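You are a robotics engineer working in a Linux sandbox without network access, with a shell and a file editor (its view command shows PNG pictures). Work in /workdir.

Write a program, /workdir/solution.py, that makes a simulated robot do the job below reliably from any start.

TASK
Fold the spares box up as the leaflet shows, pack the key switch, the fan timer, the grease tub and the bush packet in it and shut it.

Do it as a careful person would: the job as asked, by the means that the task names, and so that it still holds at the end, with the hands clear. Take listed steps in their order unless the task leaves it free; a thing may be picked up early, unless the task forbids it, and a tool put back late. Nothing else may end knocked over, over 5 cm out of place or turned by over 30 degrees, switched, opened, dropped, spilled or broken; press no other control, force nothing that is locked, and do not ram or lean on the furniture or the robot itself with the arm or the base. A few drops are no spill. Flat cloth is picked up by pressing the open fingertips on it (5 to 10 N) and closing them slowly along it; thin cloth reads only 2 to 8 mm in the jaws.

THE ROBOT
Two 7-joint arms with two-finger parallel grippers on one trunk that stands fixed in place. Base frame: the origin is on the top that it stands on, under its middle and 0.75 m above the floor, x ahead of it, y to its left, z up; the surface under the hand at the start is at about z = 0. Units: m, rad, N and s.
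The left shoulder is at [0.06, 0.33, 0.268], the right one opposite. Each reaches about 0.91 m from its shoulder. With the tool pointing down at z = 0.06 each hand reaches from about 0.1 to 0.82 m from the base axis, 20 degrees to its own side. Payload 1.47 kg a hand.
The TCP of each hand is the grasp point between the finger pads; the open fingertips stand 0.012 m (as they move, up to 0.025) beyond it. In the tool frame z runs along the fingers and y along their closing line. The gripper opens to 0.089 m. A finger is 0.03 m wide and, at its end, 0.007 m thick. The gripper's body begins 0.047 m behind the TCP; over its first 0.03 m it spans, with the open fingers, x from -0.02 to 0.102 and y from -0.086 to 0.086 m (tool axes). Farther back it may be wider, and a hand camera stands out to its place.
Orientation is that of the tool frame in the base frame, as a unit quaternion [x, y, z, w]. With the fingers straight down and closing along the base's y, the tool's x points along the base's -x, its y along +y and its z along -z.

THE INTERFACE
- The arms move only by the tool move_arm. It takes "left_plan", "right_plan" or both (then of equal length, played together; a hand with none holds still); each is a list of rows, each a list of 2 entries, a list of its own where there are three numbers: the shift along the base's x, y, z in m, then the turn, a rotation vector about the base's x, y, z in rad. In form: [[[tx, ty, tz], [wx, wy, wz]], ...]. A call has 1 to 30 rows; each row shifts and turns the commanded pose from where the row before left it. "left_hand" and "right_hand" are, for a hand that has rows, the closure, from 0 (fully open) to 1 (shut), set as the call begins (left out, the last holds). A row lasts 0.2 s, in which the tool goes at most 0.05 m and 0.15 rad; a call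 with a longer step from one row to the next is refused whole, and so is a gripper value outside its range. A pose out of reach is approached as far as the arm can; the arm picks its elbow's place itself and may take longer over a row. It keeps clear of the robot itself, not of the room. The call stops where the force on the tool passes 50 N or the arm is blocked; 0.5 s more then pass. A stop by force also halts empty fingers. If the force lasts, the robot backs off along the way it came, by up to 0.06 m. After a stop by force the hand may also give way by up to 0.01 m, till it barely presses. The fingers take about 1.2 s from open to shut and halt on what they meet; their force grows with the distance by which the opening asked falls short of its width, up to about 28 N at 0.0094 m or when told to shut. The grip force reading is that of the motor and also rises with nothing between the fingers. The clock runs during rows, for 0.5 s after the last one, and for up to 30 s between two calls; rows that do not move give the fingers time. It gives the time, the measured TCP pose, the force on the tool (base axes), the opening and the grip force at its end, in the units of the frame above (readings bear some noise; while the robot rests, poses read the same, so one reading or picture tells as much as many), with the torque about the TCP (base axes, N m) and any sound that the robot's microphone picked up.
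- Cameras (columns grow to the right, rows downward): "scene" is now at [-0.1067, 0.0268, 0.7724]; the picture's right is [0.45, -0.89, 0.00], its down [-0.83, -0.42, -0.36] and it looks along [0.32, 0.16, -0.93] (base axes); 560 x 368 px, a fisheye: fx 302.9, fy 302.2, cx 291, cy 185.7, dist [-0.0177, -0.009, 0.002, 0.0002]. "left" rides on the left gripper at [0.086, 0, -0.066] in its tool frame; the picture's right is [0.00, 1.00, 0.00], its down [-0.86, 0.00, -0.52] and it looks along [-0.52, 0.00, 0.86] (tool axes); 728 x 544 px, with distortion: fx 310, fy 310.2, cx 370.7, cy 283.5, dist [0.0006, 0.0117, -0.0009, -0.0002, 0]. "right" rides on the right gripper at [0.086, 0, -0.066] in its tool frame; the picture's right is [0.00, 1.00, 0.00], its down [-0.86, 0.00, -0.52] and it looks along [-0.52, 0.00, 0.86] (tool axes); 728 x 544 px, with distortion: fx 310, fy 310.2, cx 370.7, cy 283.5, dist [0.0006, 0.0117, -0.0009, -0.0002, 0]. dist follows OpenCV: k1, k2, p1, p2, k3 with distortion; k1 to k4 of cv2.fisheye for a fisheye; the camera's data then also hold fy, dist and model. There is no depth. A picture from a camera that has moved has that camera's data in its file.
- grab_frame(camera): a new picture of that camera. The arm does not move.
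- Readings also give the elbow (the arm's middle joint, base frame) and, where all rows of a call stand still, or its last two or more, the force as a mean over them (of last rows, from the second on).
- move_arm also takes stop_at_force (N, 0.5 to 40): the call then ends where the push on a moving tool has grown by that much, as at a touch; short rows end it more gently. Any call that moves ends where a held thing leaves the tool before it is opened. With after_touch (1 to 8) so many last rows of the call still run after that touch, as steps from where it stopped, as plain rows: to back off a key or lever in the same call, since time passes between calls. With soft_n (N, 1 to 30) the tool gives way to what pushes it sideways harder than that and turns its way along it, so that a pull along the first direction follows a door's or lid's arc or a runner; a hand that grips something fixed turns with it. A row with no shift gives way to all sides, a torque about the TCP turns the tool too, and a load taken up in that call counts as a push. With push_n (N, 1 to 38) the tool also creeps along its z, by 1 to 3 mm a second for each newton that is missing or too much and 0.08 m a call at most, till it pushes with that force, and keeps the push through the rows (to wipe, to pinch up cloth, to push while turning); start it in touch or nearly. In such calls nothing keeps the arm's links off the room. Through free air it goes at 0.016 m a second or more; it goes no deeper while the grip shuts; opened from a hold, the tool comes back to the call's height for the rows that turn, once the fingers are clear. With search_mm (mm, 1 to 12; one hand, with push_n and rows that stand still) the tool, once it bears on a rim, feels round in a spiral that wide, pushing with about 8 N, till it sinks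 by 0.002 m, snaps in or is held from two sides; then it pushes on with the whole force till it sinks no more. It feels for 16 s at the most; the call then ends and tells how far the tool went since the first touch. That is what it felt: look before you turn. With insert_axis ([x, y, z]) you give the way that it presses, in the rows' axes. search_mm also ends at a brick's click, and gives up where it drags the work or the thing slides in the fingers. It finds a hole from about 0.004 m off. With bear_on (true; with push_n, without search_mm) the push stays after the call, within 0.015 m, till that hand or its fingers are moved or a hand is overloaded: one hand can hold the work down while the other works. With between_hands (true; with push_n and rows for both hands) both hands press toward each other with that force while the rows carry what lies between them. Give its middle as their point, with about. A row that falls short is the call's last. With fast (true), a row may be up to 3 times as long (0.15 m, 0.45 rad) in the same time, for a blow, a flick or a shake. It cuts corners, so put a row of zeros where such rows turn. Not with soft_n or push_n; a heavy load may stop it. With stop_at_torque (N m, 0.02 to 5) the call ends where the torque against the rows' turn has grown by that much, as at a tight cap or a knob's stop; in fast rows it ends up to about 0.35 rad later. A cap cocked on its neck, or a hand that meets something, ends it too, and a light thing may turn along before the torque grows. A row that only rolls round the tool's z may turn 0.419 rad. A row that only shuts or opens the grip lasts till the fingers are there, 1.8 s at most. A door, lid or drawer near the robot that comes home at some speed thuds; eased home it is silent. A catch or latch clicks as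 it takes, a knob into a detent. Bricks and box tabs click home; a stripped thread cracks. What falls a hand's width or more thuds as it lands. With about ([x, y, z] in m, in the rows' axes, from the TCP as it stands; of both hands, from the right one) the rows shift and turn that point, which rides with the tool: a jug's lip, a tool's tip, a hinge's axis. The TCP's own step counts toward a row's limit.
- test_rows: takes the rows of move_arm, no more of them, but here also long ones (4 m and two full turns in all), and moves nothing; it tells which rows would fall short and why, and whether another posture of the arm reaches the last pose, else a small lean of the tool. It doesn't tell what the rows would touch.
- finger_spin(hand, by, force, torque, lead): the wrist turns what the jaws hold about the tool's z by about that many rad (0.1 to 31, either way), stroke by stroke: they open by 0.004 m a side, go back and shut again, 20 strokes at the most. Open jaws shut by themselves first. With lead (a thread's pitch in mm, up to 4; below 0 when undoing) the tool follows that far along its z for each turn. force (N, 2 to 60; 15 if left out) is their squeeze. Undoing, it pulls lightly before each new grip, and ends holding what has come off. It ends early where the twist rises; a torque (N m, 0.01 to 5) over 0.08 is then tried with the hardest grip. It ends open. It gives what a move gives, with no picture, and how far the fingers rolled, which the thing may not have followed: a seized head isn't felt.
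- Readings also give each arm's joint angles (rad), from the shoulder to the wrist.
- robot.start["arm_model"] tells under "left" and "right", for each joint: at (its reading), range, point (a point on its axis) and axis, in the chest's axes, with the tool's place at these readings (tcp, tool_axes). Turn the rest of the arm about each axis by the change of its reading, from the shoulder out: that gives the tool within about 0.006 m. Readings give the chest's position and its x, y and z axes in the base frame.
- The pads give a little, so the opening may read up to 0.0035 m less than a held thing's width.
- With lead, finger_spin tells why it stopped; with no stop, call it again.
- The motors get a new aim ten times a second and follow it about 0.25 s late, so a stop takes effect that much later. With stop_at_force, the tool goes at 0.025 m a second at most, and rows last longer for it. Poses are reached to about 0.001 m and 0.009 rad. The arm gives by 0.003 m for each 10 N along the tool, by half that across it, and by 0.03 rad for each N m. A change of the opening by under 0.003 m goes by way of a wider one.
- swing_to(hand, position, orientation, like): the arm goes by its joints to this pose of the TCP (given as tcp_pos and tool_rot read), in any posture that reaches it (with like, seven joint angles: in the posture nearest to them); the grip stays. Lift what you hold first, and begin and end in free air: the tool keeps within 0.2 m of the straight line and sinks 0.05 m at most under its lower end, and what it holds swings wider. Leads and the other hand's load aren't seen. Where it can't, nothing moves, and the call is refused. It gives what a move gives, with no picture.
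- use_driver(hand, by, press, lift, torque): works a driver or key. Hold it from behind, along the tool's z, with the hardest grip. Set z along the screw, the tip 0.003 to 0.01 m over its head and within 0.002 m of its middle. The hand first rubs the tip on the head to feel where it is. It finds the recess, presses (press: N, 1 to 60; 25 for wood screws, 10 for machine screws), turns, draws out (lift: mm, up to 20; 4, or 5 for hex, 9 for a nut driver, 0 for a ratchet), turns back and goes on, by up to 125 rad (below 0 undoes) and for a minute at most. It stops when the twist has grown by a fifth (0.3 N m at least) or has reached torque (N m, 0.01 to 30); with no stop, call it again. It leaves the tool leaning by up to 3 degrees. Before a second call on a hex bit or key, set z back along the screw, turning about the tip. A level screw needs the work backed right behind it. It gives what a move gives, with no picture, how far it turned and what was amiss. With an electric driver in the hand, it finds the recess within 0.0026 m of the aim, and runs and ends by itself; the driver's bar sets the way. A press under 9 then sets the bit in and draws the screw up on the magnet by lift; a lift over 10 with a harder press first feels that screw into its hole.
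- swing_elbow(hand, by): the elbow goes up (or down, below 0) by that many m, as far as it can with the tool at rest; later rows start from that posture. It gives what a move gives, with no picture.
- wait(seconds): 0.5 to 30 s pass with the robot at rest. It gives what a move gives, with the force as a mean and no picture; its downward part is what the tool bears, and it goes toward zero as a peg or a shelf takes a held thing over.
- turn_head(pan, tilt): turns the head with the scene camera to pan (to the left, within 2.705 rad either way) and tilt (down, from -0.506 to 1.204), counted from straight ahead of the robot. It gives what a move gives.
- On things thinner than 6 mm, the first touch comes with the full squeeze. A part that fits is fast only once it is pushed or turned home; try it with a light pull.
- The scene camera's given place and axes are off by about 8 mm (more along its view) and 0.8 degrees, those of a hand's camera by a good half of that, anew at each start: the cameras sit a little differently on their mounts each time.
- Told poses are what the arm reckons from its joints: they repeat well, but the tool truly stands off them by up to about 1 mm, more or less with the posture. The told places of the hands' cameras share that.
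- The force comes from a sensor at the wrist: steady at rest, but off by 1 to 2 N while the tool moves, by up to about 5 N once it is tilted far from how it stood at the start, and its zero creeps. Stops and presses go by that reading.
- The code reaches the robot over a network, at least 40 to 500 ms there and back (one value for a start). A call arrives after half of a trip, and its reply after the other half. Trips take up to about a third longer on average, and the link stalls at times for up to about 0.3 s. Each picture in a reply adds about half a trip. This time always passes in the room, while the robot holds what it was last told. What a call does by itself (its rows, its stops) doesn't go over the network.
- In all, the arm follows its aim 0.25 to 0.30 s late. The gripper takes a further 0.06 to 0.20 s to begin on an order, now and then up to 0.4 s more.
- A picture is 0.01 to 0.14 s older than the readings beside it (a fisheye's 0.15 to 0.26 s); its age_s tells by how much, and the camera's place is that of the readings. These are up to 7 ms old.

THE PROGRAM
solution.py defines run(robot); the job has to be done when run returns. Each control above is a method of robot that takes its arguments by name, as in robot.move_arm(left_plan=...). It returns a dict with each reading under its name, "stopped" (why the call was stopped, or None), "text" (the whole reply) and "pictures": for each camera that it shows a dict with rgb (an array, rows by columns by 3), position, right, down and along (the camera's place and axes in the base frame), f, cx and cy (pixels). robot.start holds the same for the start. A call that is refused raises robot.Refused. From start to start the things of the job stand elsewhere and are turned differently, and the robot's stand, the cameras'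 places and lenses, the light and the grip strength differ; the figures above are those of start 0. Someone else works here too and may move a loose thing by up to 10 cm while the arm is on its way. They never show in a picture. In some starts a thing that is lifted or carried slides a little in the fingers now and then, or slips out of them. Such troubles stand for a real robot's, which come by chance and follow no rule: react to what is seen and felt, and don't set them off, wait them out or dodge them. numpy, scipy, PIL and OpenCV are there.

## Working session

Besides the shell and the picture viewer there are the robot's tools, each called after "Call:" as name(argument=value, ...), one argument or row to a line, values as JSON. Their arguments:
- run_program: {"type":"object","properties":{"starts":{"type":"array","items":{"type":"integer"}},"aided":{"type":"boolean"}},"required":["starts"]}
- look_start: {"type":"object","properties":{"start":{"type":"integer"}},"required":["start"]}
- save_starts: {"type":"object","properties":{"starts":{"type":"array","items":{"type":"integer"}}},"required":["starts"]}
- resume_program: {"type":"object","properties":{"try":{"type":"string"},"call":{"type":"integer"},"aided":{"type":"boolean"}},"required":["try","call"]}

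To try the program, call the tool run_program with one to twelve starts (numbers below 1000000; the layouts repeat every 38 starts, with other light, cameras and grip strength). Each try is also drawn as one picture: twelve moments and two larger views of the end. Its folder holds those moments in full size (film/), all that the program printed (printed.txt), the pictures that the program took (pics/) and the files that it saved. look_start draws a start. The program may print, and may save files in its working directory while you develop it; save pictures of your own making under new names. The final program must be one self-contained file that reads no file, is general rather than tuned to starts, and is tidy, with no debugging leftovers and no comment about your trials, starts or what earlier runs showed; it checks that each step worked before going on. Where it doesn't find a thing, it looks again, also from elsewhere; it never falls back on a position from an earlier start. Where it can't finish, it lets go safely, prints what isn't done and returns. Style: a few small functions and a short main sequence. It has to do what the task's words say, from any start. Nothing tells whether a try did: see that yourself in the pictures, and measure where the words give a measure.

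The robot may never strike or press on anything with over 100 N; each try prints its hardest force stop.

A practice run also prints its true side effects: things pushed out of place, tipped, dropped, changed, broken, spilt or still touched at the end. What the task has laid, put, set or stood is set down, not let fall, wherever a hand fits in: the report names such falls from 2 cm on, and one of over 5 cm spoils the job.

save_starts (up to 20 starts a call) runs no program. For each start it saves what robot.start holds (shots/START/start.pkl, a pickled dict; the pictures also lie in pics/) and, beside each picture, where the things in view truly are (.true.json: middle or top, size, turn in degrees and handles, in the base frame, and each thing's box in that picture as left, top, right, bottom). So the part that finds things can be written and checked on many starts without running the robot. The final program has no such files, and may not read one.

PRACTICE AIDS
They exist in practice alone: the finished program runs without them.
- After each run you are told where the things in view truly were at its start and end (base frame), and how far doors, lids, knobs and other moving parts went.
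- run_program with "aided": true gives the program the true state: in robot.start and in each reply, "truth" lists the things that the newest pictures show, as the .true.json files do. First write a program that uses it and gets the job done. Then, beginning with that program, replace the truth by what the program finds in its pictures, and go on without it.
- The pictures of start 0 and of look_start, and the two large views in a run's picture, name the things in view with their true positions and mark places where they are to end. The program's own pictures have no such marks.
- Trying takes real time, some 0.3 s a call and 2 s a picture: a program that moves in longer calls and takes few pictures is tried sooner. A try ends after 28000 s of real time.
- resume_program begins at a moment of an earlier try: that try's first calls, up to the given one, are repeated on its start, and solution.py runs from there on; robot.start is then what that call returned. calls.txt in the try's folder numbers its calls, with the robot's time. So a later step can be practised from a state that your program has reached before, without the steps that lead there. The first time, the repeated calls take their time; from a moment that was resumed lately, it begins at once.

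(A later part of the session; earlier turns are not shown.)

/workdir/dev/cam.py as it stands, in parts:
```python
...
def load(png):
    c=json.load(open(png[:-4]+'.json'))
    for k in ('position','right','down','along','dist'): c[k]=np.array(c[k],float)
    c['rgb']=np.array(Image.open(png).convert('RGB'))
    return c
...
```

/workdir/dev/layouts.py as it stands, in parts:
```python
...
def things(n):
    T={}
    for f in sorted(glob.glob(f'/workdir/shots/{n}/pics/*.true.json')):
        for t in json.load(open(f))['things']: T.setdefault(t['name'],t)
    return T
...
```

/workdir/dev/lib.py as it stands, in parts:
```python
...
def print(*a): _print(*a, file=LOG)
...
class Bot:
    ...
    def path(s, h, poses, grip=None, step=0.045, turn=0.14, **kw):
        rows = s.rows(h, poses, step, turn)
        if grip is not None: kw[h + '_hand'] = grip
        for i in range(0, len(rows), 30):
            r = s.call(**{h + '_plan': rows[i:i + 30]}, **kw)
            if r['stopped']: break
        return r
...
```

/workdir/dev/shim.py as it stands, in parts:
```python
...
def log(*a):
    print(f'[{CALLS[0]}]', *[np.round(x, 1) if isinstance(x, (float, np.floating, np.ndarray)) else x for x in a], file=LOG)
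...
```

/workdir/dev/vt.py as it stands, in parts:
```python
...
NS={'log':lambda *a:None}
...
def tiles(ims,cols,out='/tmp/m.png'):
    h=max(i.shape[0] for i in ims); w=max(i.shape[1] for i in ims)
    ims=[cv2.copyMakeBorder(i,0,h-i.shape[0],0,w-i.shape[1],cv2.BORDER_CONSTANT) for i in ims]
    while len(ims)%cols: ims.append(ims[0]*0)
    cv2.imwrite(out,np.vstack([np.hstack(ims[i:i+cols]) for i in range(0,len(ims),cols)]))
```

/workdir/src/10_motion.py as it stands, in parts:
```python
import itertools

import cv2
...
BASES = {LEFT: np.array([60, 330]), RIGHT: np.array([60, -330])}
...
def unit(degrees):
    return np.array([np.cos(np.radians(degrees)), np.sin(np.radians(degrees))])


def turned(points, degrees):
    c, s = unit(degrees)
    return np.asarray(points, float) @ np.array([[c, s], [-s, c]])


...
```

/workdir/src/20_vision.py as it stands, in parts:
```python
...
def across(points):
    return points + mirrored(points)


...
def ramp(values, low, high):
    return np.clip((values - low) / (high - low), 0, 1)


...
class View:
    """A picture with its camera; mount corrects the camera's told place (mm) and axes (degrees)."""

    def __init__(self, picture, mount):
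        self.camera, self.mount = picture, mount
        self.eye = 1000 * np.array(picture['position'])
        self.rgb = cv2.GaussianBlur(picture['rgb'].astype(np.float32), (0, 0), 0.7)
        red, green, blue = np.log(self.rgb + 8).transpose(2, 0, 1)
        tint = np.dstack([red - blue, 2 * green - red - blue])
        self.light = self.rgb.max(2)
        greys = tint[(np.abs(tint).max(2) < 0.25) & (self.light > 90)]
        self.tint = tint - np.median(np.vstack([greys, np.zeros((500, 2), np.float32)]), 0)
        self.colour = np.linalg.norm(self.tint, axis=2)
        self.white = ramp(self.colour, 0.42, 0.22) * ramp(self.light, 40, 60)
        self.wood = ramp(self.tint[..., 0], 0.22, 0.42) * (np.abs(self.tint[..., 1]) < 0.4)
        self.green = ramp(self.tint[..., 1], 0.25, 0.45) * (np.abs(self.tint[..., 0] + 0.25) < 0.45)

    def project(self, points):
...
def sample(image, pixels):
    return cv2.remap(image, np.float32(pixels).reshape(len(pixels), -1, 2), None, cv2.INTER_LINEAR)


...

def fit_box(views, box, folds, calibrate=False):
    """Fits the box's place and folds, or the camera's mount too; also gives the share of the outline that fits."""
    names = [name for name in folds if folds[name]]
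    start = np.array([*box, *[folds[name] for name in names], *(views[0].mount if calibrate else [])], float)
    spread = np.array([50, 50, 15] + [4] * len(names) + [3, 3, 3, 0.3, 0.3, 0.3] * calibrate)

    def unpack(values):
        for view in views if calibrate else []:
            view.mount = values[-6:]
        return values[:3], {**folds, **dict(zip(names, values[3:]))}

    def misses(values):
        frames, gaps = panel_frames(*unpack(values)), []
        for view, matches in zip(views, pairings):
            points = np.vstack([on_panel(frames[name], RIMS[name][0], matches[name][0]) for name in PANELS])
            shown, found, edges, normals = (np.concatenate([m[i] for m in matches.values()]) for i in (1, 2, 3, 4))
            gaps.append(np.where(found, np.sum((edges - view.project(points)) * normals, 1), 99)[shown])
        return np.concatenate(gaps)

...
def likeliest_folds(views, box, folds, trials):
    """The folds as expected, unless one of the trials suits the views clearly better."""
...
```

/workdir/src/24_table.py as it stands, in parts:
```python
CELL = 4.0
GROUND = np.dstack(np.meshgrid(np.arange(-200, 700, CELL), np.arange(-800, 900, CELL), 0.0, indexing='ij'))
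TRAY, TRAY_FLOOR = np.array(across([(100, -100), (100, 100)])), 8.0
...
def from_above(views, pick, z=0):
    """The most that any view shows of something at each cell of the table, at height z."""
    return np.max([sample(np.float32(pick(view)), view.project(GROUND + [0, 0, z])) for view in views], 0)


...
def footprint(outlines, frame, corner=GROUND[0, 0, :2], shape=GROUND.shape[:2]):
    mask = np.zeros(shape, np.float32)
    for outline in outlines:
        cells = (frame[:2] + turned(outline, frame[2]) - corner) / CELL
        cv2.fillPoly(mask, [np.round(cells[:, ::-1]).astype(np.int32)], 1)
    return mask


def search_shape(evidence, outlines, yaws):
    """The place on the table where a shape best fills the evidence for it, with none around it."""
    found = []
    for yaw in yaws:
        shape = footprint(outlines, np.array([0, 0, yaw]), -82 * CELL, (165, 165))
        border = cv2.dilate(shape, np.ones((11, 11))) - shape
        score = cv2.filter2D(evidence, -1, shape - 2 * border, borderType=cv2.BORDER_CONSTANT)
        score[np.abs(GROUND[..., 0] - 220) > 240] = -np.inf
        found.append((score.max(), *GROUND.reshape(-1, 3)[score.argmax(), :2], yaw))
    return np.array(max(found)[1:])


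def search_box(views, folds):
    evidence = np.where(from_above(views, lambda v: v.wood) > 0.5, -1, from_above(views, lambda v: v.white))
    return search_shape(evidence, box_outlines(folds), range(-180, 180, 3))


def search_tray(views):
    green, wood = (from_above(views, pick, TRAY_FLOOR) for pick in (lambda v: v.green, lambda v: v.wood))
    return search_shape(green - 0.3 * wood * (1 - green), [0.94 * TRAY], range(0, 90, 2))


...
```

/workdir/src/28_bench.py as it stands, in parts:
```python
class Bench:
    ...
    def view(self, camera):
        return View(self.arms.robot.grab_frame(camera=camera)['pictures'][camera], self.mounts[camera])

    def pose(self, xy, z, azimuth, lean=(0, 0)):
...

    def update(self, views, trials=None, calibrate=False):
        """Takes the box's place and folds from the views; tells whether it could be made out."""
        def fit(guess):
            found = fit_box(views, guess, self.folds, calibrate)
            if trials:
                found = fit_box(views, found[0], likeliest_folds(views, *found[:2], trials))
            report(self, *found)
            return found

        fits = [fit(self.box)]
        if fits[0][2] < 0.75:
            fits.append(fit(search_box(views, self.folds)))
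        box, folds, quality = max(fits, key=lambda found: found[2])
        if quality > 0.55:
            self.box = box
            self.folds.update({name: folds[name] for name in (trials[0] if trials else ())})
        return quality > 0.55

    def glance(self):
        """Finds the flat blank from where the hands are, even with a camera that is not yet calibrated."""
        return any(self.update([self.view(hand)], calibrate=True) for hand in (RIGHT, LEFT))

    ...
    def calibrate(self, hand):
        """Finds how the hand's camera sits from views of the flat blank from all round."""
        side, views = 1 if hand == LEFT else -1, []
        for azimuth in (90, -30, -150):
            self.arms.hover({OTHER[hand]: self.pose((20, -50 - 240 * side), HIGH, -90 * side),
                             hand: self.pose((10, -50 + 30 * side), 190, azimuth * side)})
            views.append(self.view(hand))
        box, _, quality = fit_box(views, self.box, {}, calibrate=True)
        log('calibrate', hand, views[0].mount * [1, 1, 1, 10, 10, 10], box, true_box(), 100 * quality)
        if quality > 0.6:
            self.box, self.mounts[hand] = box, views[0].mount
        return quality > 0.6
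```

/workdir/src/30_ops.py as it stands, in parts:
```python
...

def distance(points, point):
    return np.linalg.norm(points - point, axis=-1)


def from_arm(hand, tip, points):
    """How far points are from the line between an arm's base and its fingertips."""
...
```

```bash
cd /workdir && python3 - <<'E'
import json,glob
for f in sorted(glob.glob('shots/2/pics/*.true.json'))[:1]:
    d=json.load(open(f))
    for t in (d if isinstance(d,list) else d.get('things',d)):
        if 'spares box ' not in t['name']: print(t)
E
ls runs/040_start22/pics runs/037_start39/pics | head -70; cat dev/layouts.py dev/cam.py dev/mont.py
```

```text
{'name': 'spares box', 'centre': [0.274, -0.196, 0.002], 'size': [0.173, 0.143, 0.003], 'yaw': 178.0, 'tilt': 0, 'foot_top_z': [0.0, 0.003]}
{'name': 'key switch', 'centre': [0.286, 0.229, 0.022], 'size': [0.084, 0.026, 0.028], 'yaw': -137.0, 'tilt': 0, 'foot_top_z': [0.008, 0.036], 'box': [212, -2, 267, 30]}
{'name': 'fan timer', 'centre': [0.358, 0.173, 0.024], 'size': [0.044, 0.044, 0.032], 'yaw': -137.0, 'tilt': 0, 'foot_top_z': [0.008, 0.04], 'box': [107, 36, 201, 133]}
{'name': 'grease tub', 'centre': [0.291, 0.105, 0.022], 'size': [0.046, 0.046, 0.028], 'yaw': -137.0, 'tilt': 0, 'foot_top_z': [0.008, 0.036], 'box': [-29, -16, 56, 5]}
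{'name': 'bush packet', 'centre': [0.218, 0.159, 0.019], 'size': [0.056, 0.036, 0.022], 'yaw': -47.0, 'tilt': 0, 'foot_top_z': [0.008, 0.03]}
{'name': 'spares tray', 'centre': [0.294, 0.168, 0.007], 'size': [0.2, 0.2, 0.013], 'yaw': -137.0, 'tilt': 0, 'foot_top_z': [0.0, 0.013], 'box': [-29, -16, 330, 189]}
{'name': 'fan vane', 'centre': [0.442, -0.05, 0.655], 'size': [0.076, 0.052, 0.022], 'yaw': 0.0, 'tilt': 10, 'foot_top_z': [0.638, 0.673]}
{'name': 'fan vane', 'centre': [0.442, -0.12, 0.655], 'size': [0.076, 0.052, 0.022], 'yaw': 0.0, 'tilt': 10, 'foot_top_z': [0.638, 0.673]}
{'name': 'fan vane', 'centre': [0.442, 0.02, 0.655], 'size': [0.076, 0.052, 0.022], 'yaw': 0.0, 'tilt': 10, 'foot_top_z': [0.638, 0.673]}
{'name': 'rim cap', 'centre': [0.442, 0.09, 0.645], 'size': [0.014, 0.014, 0.014], 'yaw': -90.0, 'tilt': 0, 'foot_top_z': [0.638, 0.652]}
{'name': 'fan vane', 'centre': [0.442, -0.19, 0.655], 'size': [0.076, 0.052, 0.022], 'yaw': 0.0, 'tilt': 10, 'foot_top_z': [0.638, 0.673]}
runs/037_start39/pics:
000_left.json
000_left.png
000_right.json
000_right.png
000_scene.json
000_scene.png
005_left.json
005_left.png
006_right.json
006_right.png
011_left.json
011_left.png
012_right.json
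012_right.png
013_scene.json
013_scene.png
016_left.json
016_left.png
017_right.json
017_right.png

runs/040_start22/pics:
000_left.json
000_left.png
000_right.json
000_right.png
000_scene.json
000_scene.png
006_left.json
006_left.png
007_right.json
007_right.png
011_left.json
011_left.png
012_right.json
012_right.png
013_scene.json
013_scene.png
019_left.json
019_left.png
020_right.json
020_right.png
025_right.json
025_right.png
036_right.json
036_right.png
040_right.json
040_right.png
051_right.json
051_right.png
055_right.json
055_right.png
066_right.json
066_right.png
071_right.json
071_right.png
075_right.json
075_right.png
080_right.json
080_right.png
085_left.json
085_left.png
090_left.json
090_left.png
093_left.json
093_left.png
098_right.json
098_right.png
108_right.json
import json, glob, numpy as np, cv2
def things(n):
    T={}
    for f in sorted(glob.glob(f'/workdir/shots/{n}/pics/*.true.json')):
        for t in json.load(open(f))['things']: T.setdefault(t['name'],t)
    return T
HALF=[(0,-167),(30,-167),(32,-170),(61,-170),(63,-167),(81,-167),(84,-117),(88,-117),(89,-127),(119,-127),(129,-107),(131,-69),(131,69),(129,100),(119,120.5),(89,120.5),(84,122),(105,128),(118,150),(118,227),(82,241),(76,248),(65,284.5),(0,284.5)]
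OUT=np.array(HALF+[(-u,v) for u,v in HALF[::-1]])/1000
def rot(a): a=np.radians(a); return np.array([[np.cos(a),-np.sin(a)],[np.sin(a),np.cos(a)]])
if __name__=='__main__':
    S=230; tiles=[]
    for n in range(38):
        T=things(n); im=np.full((int(.8*S),int(1.5*S),3),255,np.uint8)
        P=lambda p: np.round(np.stack([(0.8-np.asarray(p)[...,1])*S,(0.68-np.asarray(p)[...,0])*S],-1)).astype(np.int32)
        def rect(t,c):
            s=np.array(t['size'][:2])/2; q=np.array([[1,1],[1,-1],[-1,-1],[-1,1]])*s@rot(t['yaw']).T+t['centre'][:2]
            cv2.polylines(im,[P(q)],True,c,1)
        if n in (0,2): print({k:(t.get('centre'),t.get('size'),t.get('yaw')) for k,t in T.items() if 'spares box' not in k})
        for k,t in T.items():
            if k=='spares box': cv2.fillPoly(im,[P(OUT@rot(t['yaw']).T+t['centre'][:2])],(200,200,200)); rect(t,(0,0,0))
            elif 'spares box' not in k and 'size' in t and 'centre' in t and t['centre'][2]<0.3: rect(t,(0,140,0) if 'tray' in k else (200,0,0))
        for c,r in (((.06,.33),.063),((.06,-.33),.063),((0,0),.03)): cv2.circle(im,tuple(P(c).tolist()),int(r*S),(0,0,200),1)
        cv2.putText(im,str(n),(3,14),0,0.5,(0,0,0)); cv2.rectangle(im,(0,0),(im.shape[1]-1,im.shape[0]-1),(0,0,0))
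        tiles.append(im)
    tiles+= [tiles[0]*0]*2
    cv2.imwrite('/tmp/m.png',np.vstack([np.hstack(tiles[i:i+5]) for i in range(0,40,5)]))
import json, numpy as np, cv2
from PIL import Image
def load(png):
    c=json.load(open(png[:-4]+'.json'))
    for k in ('position','right','down','along','dist'): c[k]=np.array(c[k],float)
    c['rgb']=np.array(Image.open(png).convert('RGB'))
    return c
def project(c,P):
    d=np.asarray(P,float)-c['position']
    x,y,z=d@c['right'],d@c['down'],d@c['along']
    k=c['dist']
    if c['model']=='fisheye':
        r=np.hypot(x,y)+1e-12; t=np.arctan2(r,z); t2=t*t
        s=t*(1+t2*(k[0]+t2*(k[1]+t2*(k[2]+t2*k[3]))))/r
        a,b=x*s,y*s
    else:
        z=np.maximum(z,1e-4)
        x,y=x/z,y/z; r2=x*x+y*y; s=1+r2*(k[0]+r2*(k[1]+r2*k[4]))
        a=x*s+2*k[2]*x*y+k[3]*(r2+2*x*x); b=y*s+k[2]*(r2+2*y*y)+2*k[3]*x*y
    return np.stack([c['f']*a+c['cx'],c['fy']*b+c['cy']],-1)
import sys
from PIL import Image, ImageDraw
def mont(files, out, cols=2, rot=0, scale=1.0, crop=None):
    ims=[Image.open(f).convert('RGB') for f in files]
    if crop: ims=[i.crop(crop) for i in ims]
    if rot: ims=[i.rotate(rot) for i in ims]
    ims=[i.resize((int(i.width*scale),int(i.height*scale)),Image.LANCZOS) for i in ims]
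    w=max(i.width for i in ims); h=max(i.height for i in ims)
    W=Image.new('RGB',(w*cols,h*((len(ims)+cols-1)//cols)))
    for k,i in enumerate(ims):
        ImageDraw.Draw(i).text((3,3),files[k].split('/')[-1],fill=(255,255,0))
        W.paste(i,((k%cols)*w,(k//cols)*h))
    W.save(out)
if __name__=='__main__':
    mont(sys.argv[5:],sys.argv[1],int(sys.argv[2]),int(sys.argv[3]),float(sys.argv[4]))
```

```bash
cd /workdir && cat > /tmp/t2.py <<'E'
import sys; sys.path.insert(0,'/workdir/dev')
from vt import *
from layouts import things
ims=[]
for d in sorted(glob.glob('runs/037_*'))+sorted(glob.glob('runs/040_*')):
    n=int(d.split('start')[1])%38; T=things(n)
    if 'spares tray' not in T: print(d,'no tray'); continue
    c=np.array(T['spares tray']['centre'])*1000
    best=None
    for f in sorted(glob.glob(d+'/pics/*.png'))[3:10]:
        if 'scene' in f: continue
        v=View(load(f),np.zeros(6)); p=v.project(c[None])[0]
        s=np.hypot(p[0]-370,p[1]-200)
        if best is None or s<best[0]: best=(s,f,p,v)
    s,f,p,v=best
    im=cv2.copyMakeBorder(np.ascontiguousarray(v.camera['rgb'][...,::-1]),200,200,200,200,0)
    x,y=np.clip(p,0,[728,544]).astype(int)+200
    ims.append(cv2.resize(im[y-140:y+140,x-140:x+140],None,fx=1.4,fy=1.4,interpolation=cv2.INTER_CUBIC)); print(f,c)
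tiles(ims,4)
E
python3 /tmp/t2.py
```

```text
runs/037_start39/pics/011_left.png [209. 567.   7.]
runs/037_start43 no tray
runs/037_start54/pics/016_left.png [270. 165.   7.]
runs/037_start59 no tray
runs/037_start60/pics/016_left.png [204. 164.   7.]
runs/037_start65/pics/016_left.png [248. 161.   7.]
runs/037_start69/pics/005_left.png [246. 263.   7.]
runs/037_start75/pics/011_left.png [213. 611.   7.]
runs/040_start2/pics/019_left.png [294. 168.   7.]
runs/040_start22/pics/019_left.png [204. 164.   7.]
runs/040_start37/pics/012_left.png [213. 611.   7.]
runs/040_start5 no tray
```

View /tmp/m.png

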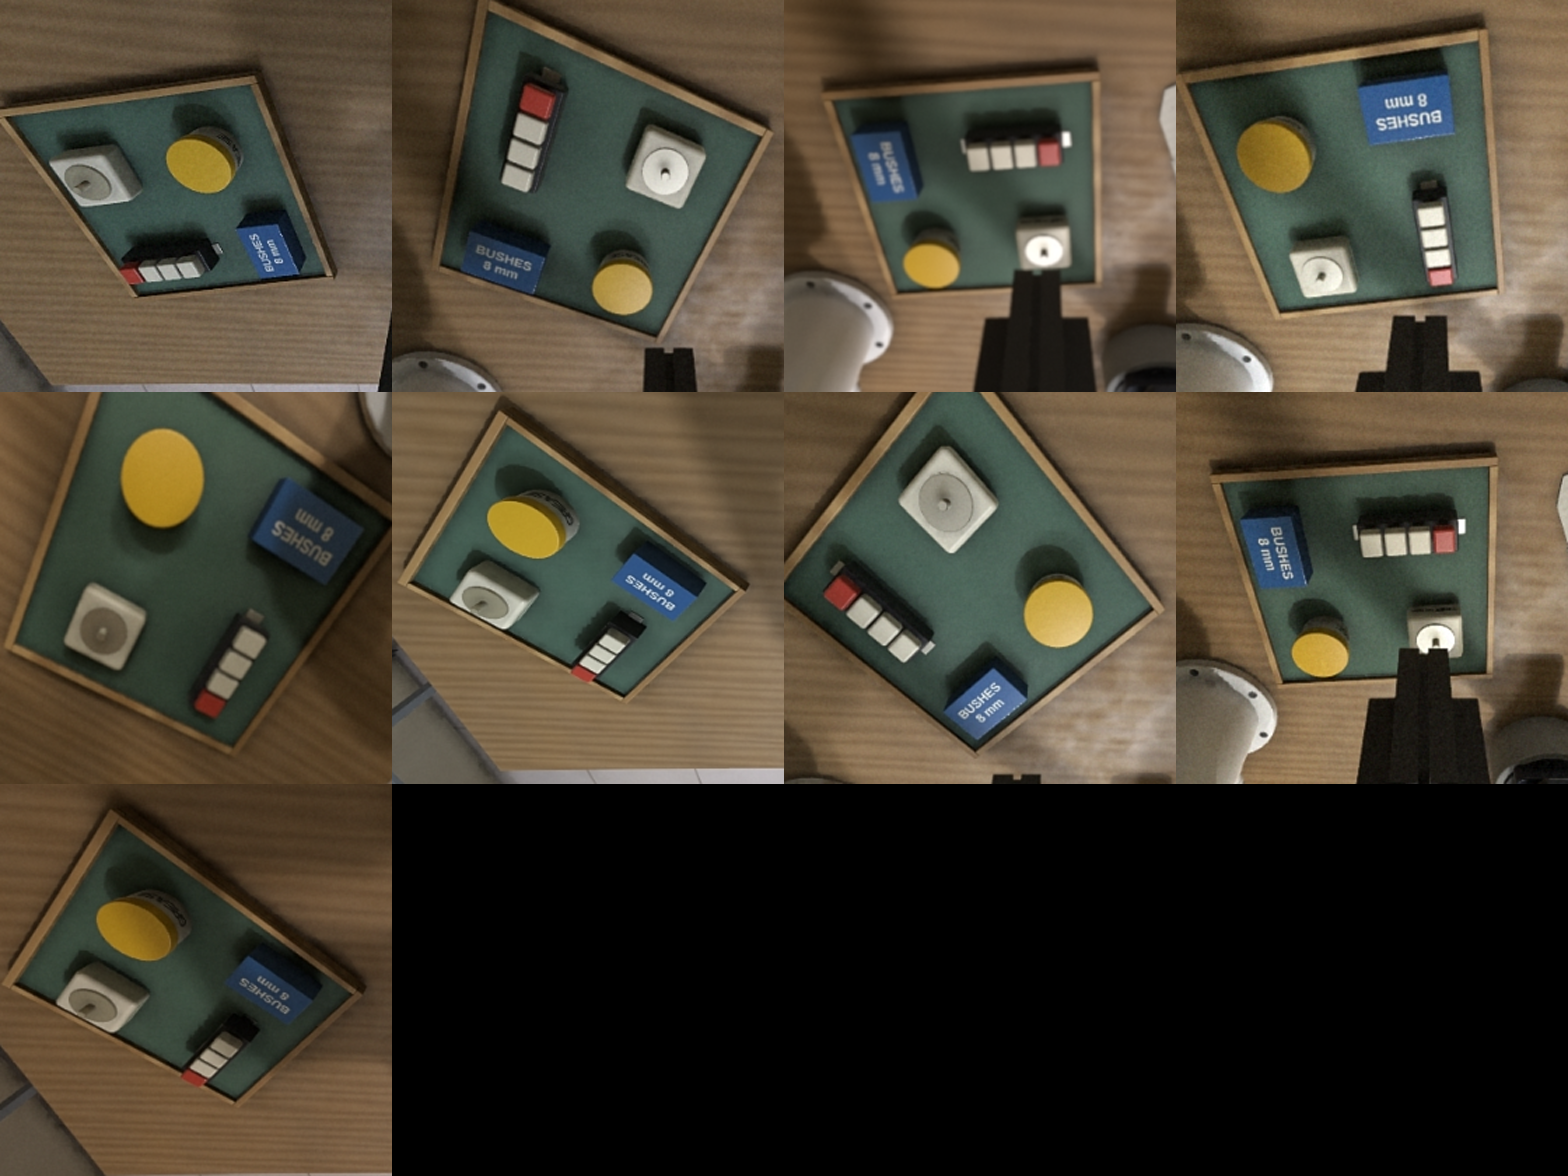

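```bash
cd /workdir && cat > /tmp/t3.py <<'E'
import sys; sys.path.insert(0,'/workdir/dev')
from vt import *
from layouts import things
import pickle,zlib,base64
np.set_printoptions(precision=2)
rows=[]
for d,f in (('040_start2','019_left'),('040_start22','019_left'),('040_start37','012_left')):
    n=int(d.split('start')[1])%38; T=things(n)
    st=pickle.loads(zlib.decompress(base64.b64decode(open(sorted(glob.glob(f'runs/{d}/state_*'))[0]).read())))
    v=View(load(f'runs/{d}/pics/{f}.png'),st['mounts']['left'])
    for name,top in (('key switch',28),('fan timer',25),('grease tub',28),('bush packet',22)):
        if name not in T: rows.append(np.zeros((300,300,3),np.uint8)); continue
        t=T[name]; c=np.array(t['centre'])*1000
        g=np.dstack(np.meshgrid(np.arange(-50,50,1/3),np.arange(50,-50,-1/3)))
        P=np.dstack([c[:2]+turned(g,t['yaw']),np.full(g.shape[:2],8.+top)])
        px=v.project(P); im=sample(np.float32(v.camera['rgb']),px)[...,::-1].astype(np.uint8).copy()
        s=np.array(t['size'][:2])*500*3; cv2.rectangle(im,tuple((150-s).astype(int).tolist()),tuple((150+s).astype(int).tolist()),(0,0,255),1)
        e=turned(v.eye[:2]-c[:2],-t['yaw']); cv2.putText(im,f'eye {e[0]:.0f},{e[1]:.0f},{v.eye[2]:.0f}',(3,14),0,.5,(255,255,255))
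        rows.append(im); tt=sample(v.tint,px); ll=sample(v.light,px)
        print(d,name,[(tt[150+dy,150+dx],int(ll[150+dy,150+dx])) for dx,dy in ((20,20),(-75,0),(75,0),(0,110))])
tiles(rows,4)
for n in range(38):
    T=things(n); print(n,*[f"{k[:3]}:{np.hypot(*(np.array(T[k]['centre'][:2])*1000-BASES['left'])):.0f}/{np.hypot(*(np.array(T[k]['centre'][:2])*1000-BASES['right'])):.0f}/{np.hypot(*T[k]['centre'][:2])*1000:.0f}" for k in ('key switch','fan timer','grease tub','bush packet') if k in T],end=' | ')
E
python3 /tmp/t3.py
```

```text
040_start2 key switch [(array([0.03, 0.07], dtype=float32), 164), (array([ 1.02, -0.76], dtype=float32), 139), (array([0.03, 0.04], dtype=float32), 196), (array([0.47, 0.12], dtype=float32), 83)]
040_start2 fan timer [(array([0.04, 0.04], dtype=float32), 154), (array([0.01, 0.28], dtype=float32), 42), (array([-0.08,  0.19], dtype=float32), 100), (array([-0.18,  0.33], dtype=float32), 94)]
040_start2 grease tub [(array([0.65, 0.36], dtype=float32), 216), (array([0.03, 0.39], dtype=float32), 32), (array([0.16, 0.29], dtype=float32), 116), (array([-0.17,  0.27], dtype=float32), 99)]
040_start2 bush packet [(array([-0.25, -0.02], dtype=float32), 190), (array([-0.67, -0.03], dtype=float32), 110), (array([-0.63, -0.09], dtype=float32), 154), (array([ 0.23, -0.  ], dtype=float32), 107)]
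040_start22 key switch [(array([0.09, 0.04], dtype=float32), 159), (array([ 0.41, -0.43], dtype=float32), 188), (array([0.06, 0.05], dtype=float32), 185), (array([-0.16,  0.31], dtype=float32), 77)]
040_start22 fan timer [(array([-0.03,  0.01], dtype=float32), 246), (array([-0.08,  0.22], dtype=float32), 70), (array([-0.14,  0.31], dtype=float32), 94), (array([0.19, 0.55], dtype=float32), 20)]
040_start22 grease tub [(array([1.03, 0.67], dtype=float32), 202), (array([0.47, 0.37], dtype=float32), 124), (array([-0.11,  0.28], dtype=float32), 91), (array([0.04, 0.34], dtype=float32), 22)]
040_start22 bush packet [(array([-0.32, -0.03], dtype=float32), 161), (array([-0.77, -0.04], dtype=float32), 82), (array([-0.98,  0.05], dtype=float32), 122), (array([0.43, 0.08], dtype=float32), 110)]
040_start37 key switch [(array([0.04, 0.06], dtype=float32), 99), (array([ 1.03, -0.71], dtype=float32), 139), (array([0.09, 0.07], dtype=float32), 135), (array([0.4 , 0.16], dtype=float32), 71)]
040_start37 fan timer [(array([0.16, 0.11], dtype=float32), 117), (array([0.48, 0.1 ], dtype=float32), 105), (array([0.1 , 0.07], dtype=float32), 119), (array([-0.16,  0.33], dtype=float32), 71)]
040_start37 grease tub [(array([1.33, 0.87], dtype=float32), 128), (array([-0.16,  0.33], dtype=float32), 64), (array([1.32, 0.84], dtype=float32), 95), (array([-0.15,  0.37], dtype=float32), 64)]
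040_start37 bush packet [(array([-0.28, -0.02], dtype=float32), 91), (array([-0.44,  0.1 ], dtype=float32), 54), (array([-0.7 ,  0.01], dtype=float32), 69), (array([-0.4 ,  0.04], dtype=float32), 11)]
0 key:208/601/346 fan:275/527/311 gre:223/483/224 bus:137/566/274 | 1 key:280/929/614 fan:344/969/667 gre:282/882/589 bus:203/837/528 | 2 key:248/603/366 fan:337/585/398 gre:322/493/309 bus:233/514/270 | 3 key:263/720/469 fan:271/634/405 gre:178/616/347 bus:170/706/423 | 4 key:380/1008/705 fan:354/949/661 gre:263/884/582 bus:300/947/633 | 5 key:266/548/325 fan:317/460/273 gre:245/453/201 bus:177/545/270 | 6 key:321/442/258 fan:263/427/180 gre:197/523/257 bus:273/538/321 | 7 key:251/711/457 fan:301/652/433 gre:230/587/343 bus:161/652/373 | 8 key:193/588/327 fan:264/644/409 gre:318/568/374 bus:268/504/283 | 9 key:258/663/422 fan:167/650/374 gre:201/745/464 bus:287/760/508 | 10 key:246/556/322 fan:278/639/412 gre:360/601/423 bus:341/511/338 | 11 key:189/660/391 fan:247/747/483 gre:312/712/483 bus:275/622/396 | 12 key:284/605/386 fan:304/514/317 gre:214/522/267 bus:187/614/348 | 13 key:359/949/663 fan:268/868/575 gre:288/926/617 bus:378/1005/703 | 14 key:382/934/664 fan:349/854/599 gre:262/821/542 bus:306/904/613 | 15 key:333/439/265 fan:292/402/177 gre:210/496/231 bus:266/530/308 | 16 key:293/589/378 fan:327/501/320 gre:242/495/254 bus:197/586/326 | 17 key:321/972/656 fan:376/1006/703 gre:304/916/619 bus:236/878/566 | 18 key:307/466/271 fan:219/527/275 gre:271/590/367 bus:350/540/369 | 19 key:236/493/248 fan:187/584/319 gre:280/591/372 bus:321/503/318 | 20 key:211/846/537 fan:288/935/621 gre:334/950/652 bus:275/864/575 | 21 key:306/926/626 fan:260/847/558 gre:183/813/505 bus:247/897/581 | 22 key:279/502/288 fan:244/454/201 gre:157/545/258 bus:211/589/335 | 23 key:204/573/316 fan:133/642/354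 gre:218/697/433 bus:273/637/407 | 24 key:182/585/318 fan:268/605/379 gre:300/512/312 bus:233/487/238 | 25 key:310/960/644 fan:336/958/658 gre:247/863/563 bus:213/865/547 | 26 key:192/544/278 fan:138/631/345 gre:231/653/402 bus:272/572/351 | 27 key:274/465/245 fan:190/541/274 gre:256/588/357 bus:327/522/339 | 28 key:370/995/694 fan:313/913/622 gre:246/882/573 bus:317/967/651 | 29 key:289/562/352 fan:341/478/309 gre:268/457/229 bus:202/546/287 | 30 key:265/528/305 fan:331/580/391 gre:389/503/363 bus:338/441/271 | 31 key:220/680/420 fan:259/603/373 gre:182/565/297 bus:124/648/356 | 32 key:332/495/318 fan:264/469/240 gre:214/564/312 bus:297/589/380 | 33 key:275/456/233 fan:186/527/254 gre:238/579/340 bus:317/519/330 | 34 key:298/514/313 fan:231/488/238 gre:178/582/313 bus:261/609/378 | 35 key:234/509/266 fan:197/601/340 gre:292/604/390 bus:323/516/332 | 36 key:234/621/376 fan:315/580/382 gre:281/499/288 bus:190/547/281 | 37 key:287/937/621 fan:374/1015/705 gre:353/963/668 bus:260/879/578 | 
```

View /tmp/m.png

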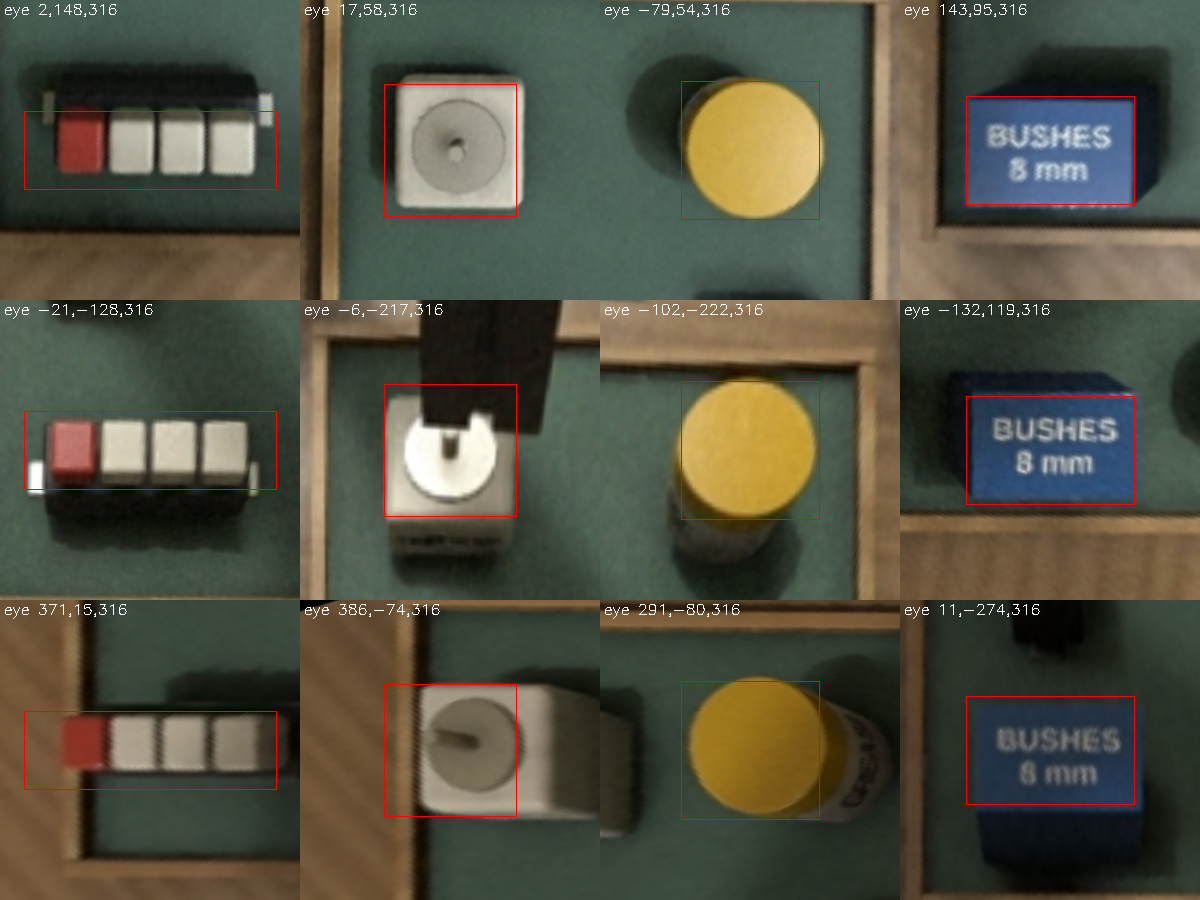

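```bash
cd /workdir && python3 - <<'E'
import re
def sub(f,a,b,n=1):
    s=open(f).read(); assert s.count(a)>=1,(f,a); open(f,'w').write(s.replace(a,b) if n==0 else s.replace(a,b,n))
V='src/20_vision.py'
sub(V,'''    def __init__(self, picture, mount):
        self.camera, self.mount = picture, mount
''','''    def __init__(self, picture, mount, name=None):
        self.name, self.camera, self.mount = name, picture, mount
''')
sub(V,'''def fit_box(views, box, folds, calibrate=False):
    """Fits the box's place and folds, or the camera's mount too; also gives the share of the outline that fits."""
    names = [name for name in folds if folds[name]]
    start = np.array([*box, *[folds[name] for name in names], *(views[0].mount if calibrate else [])], float)
    spread = np.array([50, 50, 15] + [4] * len(names) + [3, 3, 3, 0.3, 0.3, 0.3] * calibrate)

    def unpack(values):
        for view in views if calibrate else []:
            view.mount = values[-6:]
        return values[:3], {**folds, **dict(zip(names, values[3:]))}
''','''def fit_box(views, box, folds, slack):
    """Fits the box's place and folds and, within slack, the mounts; also gives the share of the outline that fits."""
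    names, mounts = [name for name in folds if folds[name]], {view.name: view.mount for view in views}
    start = np.concatenate([box, [folds[name] for name in names], *mounts.values()])
    spread = np.array([50, 50, 15] + [4] * len(names) + ([slack] * 3 + [slack / 10] * 3) * len(mounts))

    def unpack(values):
        fitted = dict(zip(mounts, values[3 + len(names):].reshape(-1, 6)))
        for view in views:
            view.mount = fitted[view.name]
        return values[:3], {**folds, **dict(zip(names, values[3:]))}
''')
T='src/24_table.py'
sub(T,'''def search_shape(evidence, outlines, yaws):
    """The place on the table where a shape best fills the evidence for it, with none around it."""
    found = []
    for yaw in yaws:
        shape = footprint(outlines, np.array([0, 0, yaw]), -82 * CELL, (165, 165))
        border = cv2.dilate(shape, np.ones((11, 11))) - shape
        score = cv2.filter2D(evidence, -1, shape - 2 * border, borderType=cv2.BORDER_CONSTANT)
        score[np.abs(GROUND[..., 0] - 220) > 240] = -np.inf
        found.append((score.max(), *GROUND.reshape(-1, 3)[score.argmax(), :2], yaw))
    return np.array(max(found)[1:])
''','''def search_shape(evidence, outlines, yaws, margin=5, allowed=np.abs(GROUND[..., 0] - 220) <= 240):
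    """The place on the table where a shape best fills the evidence for it, with none around it, and how well."""
    found = []
    for yaw in yaws:
        shape = footprint(outlines, np.array([0, 0, yaw]), -82 * CELL, (165, 165))
        border = cv2.dilate(shape, np.ones((2 * margin + 1,) * 2)) - shape
        score = cv2.filter2D(evidence, -1, (shape - 2 * border) / shape.sum(), borderType=cv2.BORDER_CONSTANT)
        score[~allowed] = -np.inf
        found.append((score.max(), *GROUND.reshape(-1, 3)[score.argmax(), :2], yaw))
    return np.array(max(found)[1:]), max(found)[0]
''')
sub(T,"range(-180, 180, 3))","range(-180, 180, 3))[0]")
sub(T,"range(0, 90, 2))","range(0, 90, 2))[0]")
B='src/28_bench.py'
sub(B,"self.mounts[camera])\n","self.mounts[camera], camera)\n")
sub(B,"trials=None, calibrate=False):","trials=None, slack=1):")
sub(B,"self.folds, calibrate)","self.folds, slack)")
sub(B,"likeliest_folds(views, *found[:2], trials))","likeliest_folds(views, *found[:2], trials), slack / 2)")
sub(B,"[self.view(hand)], calibrate=True)","[self.view(hand)], slack=3)")
sub(B,"{}, calibrate=True)","{}, slack=3)")
E
cat > /tmp/t4.py <<'E'
import sys; sys.path.insert(0,'/workdir/dev')
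from vt import *
import pickle,zlib,base64,re,os
for d in ('040_start22','040_start2','040_start37','040_start5'):
    sts=sorted(glob.glob(f'runs/{d}/state_*'),key=lambda s:int(s.split('_')[-1][:-4]))
    pics=sorted(glob.glob(f'runs/{d}/pics/*.png'))[::-1]
    pairs=[(pics[i+1],pics[i]) for i in range(len(pics)-1) if 'right' in pics[i] and 'left' in pics[i+1] and int(os.path.basename(pics[i])[:3])==int(os.path.basename(pics[i+1])[:3])+1][1:len(sts)+1][::-1]
    for s,(l,r) in list(zip(sts,pairs))[::2]:
        st=pickle.loads(zlib.decompress(base64.b64decode(open(s).read())))
        if st['folds'].get('front wall'): st['folds'].update({'wall top':90,'inner wall':90})
        out=[]
        for slack in (0.01,0.5,1):
            views=[View(load(l),st['mounts']['left'],'left'),View(load(r),st['mounts']['right'],'right')]
            t=time.time(); b,f,q=fit_box(views,st['box']+[3,-3,1],st['folds'],slack); out+=[b-st['box'],round(q*100)]
        print(s[5:],*out,round(time.time()-t,1),{k:round(v) for k,v in f.items() if 'side' in k})
E
python3 /tmp/t4.py
```

```text
040_start22/state_90.txt [-0.  0.  0.] 72 [-0.6 -0.4 -0.3] 97 [-0.2 -0.5 -0.4] 98 0.4 {}
040_start22/state_135.txt [ 0.1  0.  -0. ] 69 [ 0.2 -0.4 -0.5] 94 [ 0.3 -0.4 -0.5] 95 0.4 {'far side': 85, 'near side': 33}
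040_start22/state_179.txt [ 0.1 -0.  -0. ] 70 [ 0.1 -0.6 -0.5] 96 [ 0.2 -0.6 -0.5] 97 0.5 {'far side': 85, 'near side': 83}
040_start22/state_200.txt [ 0. -0. -0.] 72 [ 0.  -0.4 -0.4] 95 [ 0.1 -0.4 -0.5] 97 0.5 {'far side': 83, 'near side': 81}
040_start22/state_221.txt [-0. -0.  0.] 65 [ 0.1 -0.2 -0.4] 91 [ 0.2 -0.2 -0.5] 93 0.5 {'far side': 84, 'near side': 81}
040_start22/state_295.txt [ 0.8 -0.  -0.2] 60 [-1.  -0.5 -0.2] 86 [-0.9 -0.4 -0.3] 89 0.4 {'far side': 89, 'near side': 89}
040_start2/state_71.txt [ 0. -0. -0.] 97 [ 0.3  0.  -0.3] 99 [ 0.4  0.1 -0.3] 99 0.3 {}
040_start2/state_115.txt [ 0.2 -0.  -0. ] 79 [-0.5 -0.  -0.1] 92 [-0.5  0.1 -0.1] 93 0.3 {'far side': 85, 'near side': 40}
040_start37/state_128.txt [0. 0. 0.] 95 [ 0.1 -0.4  0. ] 100 [ 0.1 -0.3  0. ] 99 0.3 {}
040_start37/state_172.txt [-0.1 -0.3  0. ] 98 [-0.1 -0.4  0.1] 98 [-0.1 -0.2  0.1] 98 0.4 {'far side': 84, 'near side': 3}
040_start37/state_206.txt [ 0.  -0.1 -0. ] 94 [-0.  -0.5  0. ] 98 [ 0.1 -0.3  0. ] 98 0.3 {'far side': 84, 'near side': 79}
040_start37/state_228.txt [ 0.  -0.1 -0. ] 97 [ 0.  -0.3  0. ] 98 [ 0.1 -0.2  0. ] 98 0.4 {'far side': 83, 'near side': 79}
040_start37/state_278.txt [-0.1 -0.6  0. ] 79 [-0.2 -0.4  0.1] 79 [-0.1 -0.2  0.1] 85 0.5 {'far side': 83, 'near side': 80}
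040_start5/state_103.txt [-7.5 -4.1 -2.6] 8 [-7.5 -4.3 -2.6] 8 [-7.6 -4.4 -2.4] 8 0.3 {}
040_start5/state_148.txt [-1.3  1.4 -0.6] 88 [-1.5  0.9 -0.5] 97 [-1.5  1.1 -0.5] 97 0.4 {'far side': 85, 'near side': 1}
040_start5/state_181.txt [-0.9 -4.8  0.2] 79 [-0.9 -3.8  0.3] 87 [-0.9 -3.7  0.4] 87 0.5 {'far side': 84, 'near side': 84}
040_start5/state_201.txt [-0.7 -1.1  0.5] 78 [-0.5  0.5  0.5] 89 [-0.5  0.6  0.5] 89 0.5 {'far side': 83, 'near side': 83}
```

```bash
cd /workdir && cat > src/26_things.py <<'E'


def oblong(length, width):
    return across([(length / 2, -width / 2), (length / 2, width / 2)])


def pale(view):
    return ramp(view.colour, 0.28, 0.16) * ramp(view.light / (cv2.blur(view.light, (75, 75)) + 1), 1.0, 1.2)


def keys(view):
    return cv2.dilate(np.maximum(pale(view), ramp(-view.tint[..., 1], 0.2, 0.4)), np.ones((3, 3)))


def yellow(view):
    return ramp(view.tint @ [-0.3, 1], 0.03, 0.13) * ramp(view.tint[..., 0], 0.35, 0.55)


def blue(view):
    return ramp(-view.tint[..., 0] - np.abs(view.tint[..., 1]), 0.1, 0.25)


# What marks a thing's top, the top's outline and height, the turn after which it looks the same,
# the thing's width between the jaws and its place in the box.
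Thing = namedtuple('Thing', 'marks outline height period width slot')
THINGS = {
    'key switch': Thing(keys, oblong(64, 16), 26, 180, 26, (-56, -12)),
    'fan timer': Thing(pale, oblong(40, 40), 18, 90, 44, (-5, -38)),
    'grease tub': Thing(yellow, 21 * unit(np.arange(0, 360, 15)).T, 27, 30, 46, (-5, 19)),
    'bush packet': Thing(blue, oblong(53, 33), 18, 180, 36, (51, -10)),
}


def search_thing(views, thing, around, radius):
    """The place of a thing's top within the radius, or None where the views don't show one."""
    evidence = from_above(views, thing.marks, TRAY_FLOOR + thing.height)
    allowed = distance(GROUND[..., :2], around[:2]) < radius
    found, merit = search_shape(evidence, [thing.outline], range(0, thing.period, 5), 2, allowed)
    log('  thing', found, 100 * merit)
    return found if merit > 0.4 else None
E
python3 - <<'E'
def sub(f,a,b,n=1):
    s=open(f).read(); assert s.count(a)>=1,(f,a); open(f,'w').write(s.replace(a,b,n))
sub('src/10_motion.py','import itertools\n','from collections import namedtuple\n')
sub('src/30_ops.py','''def distance(points, point):
    return np.linalg.norm(points - point, axis=-1)


''','')
sub('src/10_motion.py','def turned(','''def distance(points, point):
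    return np.linalg.norm(points - point, axis=-1)


def turned(''')
E
grep -n itertools src/*.py
cat > /tmp/t5.py <<'E'
import sys; sys.path.insert(0,'/workdir/dev')
from vt import *
from layouts import things
LAST=[]; NS['log']=lambda *a: LAST.append(a)
ims=[]
for d in sorted(glob.glob('runs/037_*'))+sorted(glob.glob('runs/040_*')):
    n=int(d.split('start')[1])%38; T=things(n)
    c=np.mean([np.array(T[k]['centre'])*1000 for k in THINGS],0)
    best=None
    for f in sorted(glob.glob(d+'/pics/*.png'))[3:10]:
        if 'scene' in f: continue
        v=View(load(f),np.zeros(6)); p=v.project(c[None])[0]
        s=np.hypot(p[0]-370,p[1]-170)
        if best is None or s<best[0]: best=(s,f,p,v)
    s,f,p,v=best; out=[]
    for k,t in THINGS.items():
        search_thing([v],t,c,260); _,fd,m=LAST[-1]; e=fd-[*(np.array(T[k]['centre'][:2])*1000),T[k]['yaw']]; e[2]=(e[2]+t.period/2)%t.period-t.period/2
        out+=[k[:3],e.round().astype(int),round(m)]
    print(d[5:],*out)
    if len(ims)<6: ims.append(np.uint8(255*np.dstack([blue(v),keys(v),np.maximum(yellow(v),pale(v))])))
tiles(ims,3)
E
python3 /tmp/t5.py
```

```text
037_start39 key [-6 10  1] 45 fan [-5 10  6] 78 gre [-4  7  6] 63 bus [15  9 86] 42
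037_start43 key [-7  6 -1] 65 fan [-8  4  9] 81 gre [0 6 4] 35 bus [ -1  -5 -76] 47
037_start54 key [-2 -2  3] 73 fan [-5 -1 -2] 90 gre [-3 -1  8] 66 bus [ -6 -11 -72] 43
037_start59 key [ 2  1 -7] 38 fan [  0   4 -12] 82 gre [6 0 8] 62 bus [ 10 -15  78] 42
037_start60 key [4 0 6] 79 fan [ 96  29 -39] 44 gre [ 8  2 11] 71 bus [ 3 -1  1] 80
037_start65 key [0 5 2] 68 fan [-5 10  7] 77 gre [5 8 7] 68 bus [ 5  3 -3] 67
037_start69 key [ 1 -6 -2] 71 fan [-1 -5 -7] 76 gre [ 1 -5 13] 97 bus [ 2 -6 -2] 75
037_start75 key [3 6 2] 71 fan [4 6 2] 64 gre [7 4 2] 60 bus [ 2 10  2] 36
040_start2 key [ -6  11 -13] 46 fan [-6  7  2] 83 gre [-3  7  2] 78 bus [-6  9  2] 39
040_start22 key [-4 -4 -4] 74 fan [ 84  21 -39] 45 gre [ 0 -2 -9] 56 bus [-5 -5 -4] 80
040_start37 key [-9  6  2] 50 fan [-8 10 -3] 50 gre [-5  8  2] 48 bus [ 6 -6  2] 37
040_start5 key [-3 -6 -1] 71 fan [-4 -4 -1] 88 gre [ 4 -6  4] 39 bus [  3 -17 -76] 49
```

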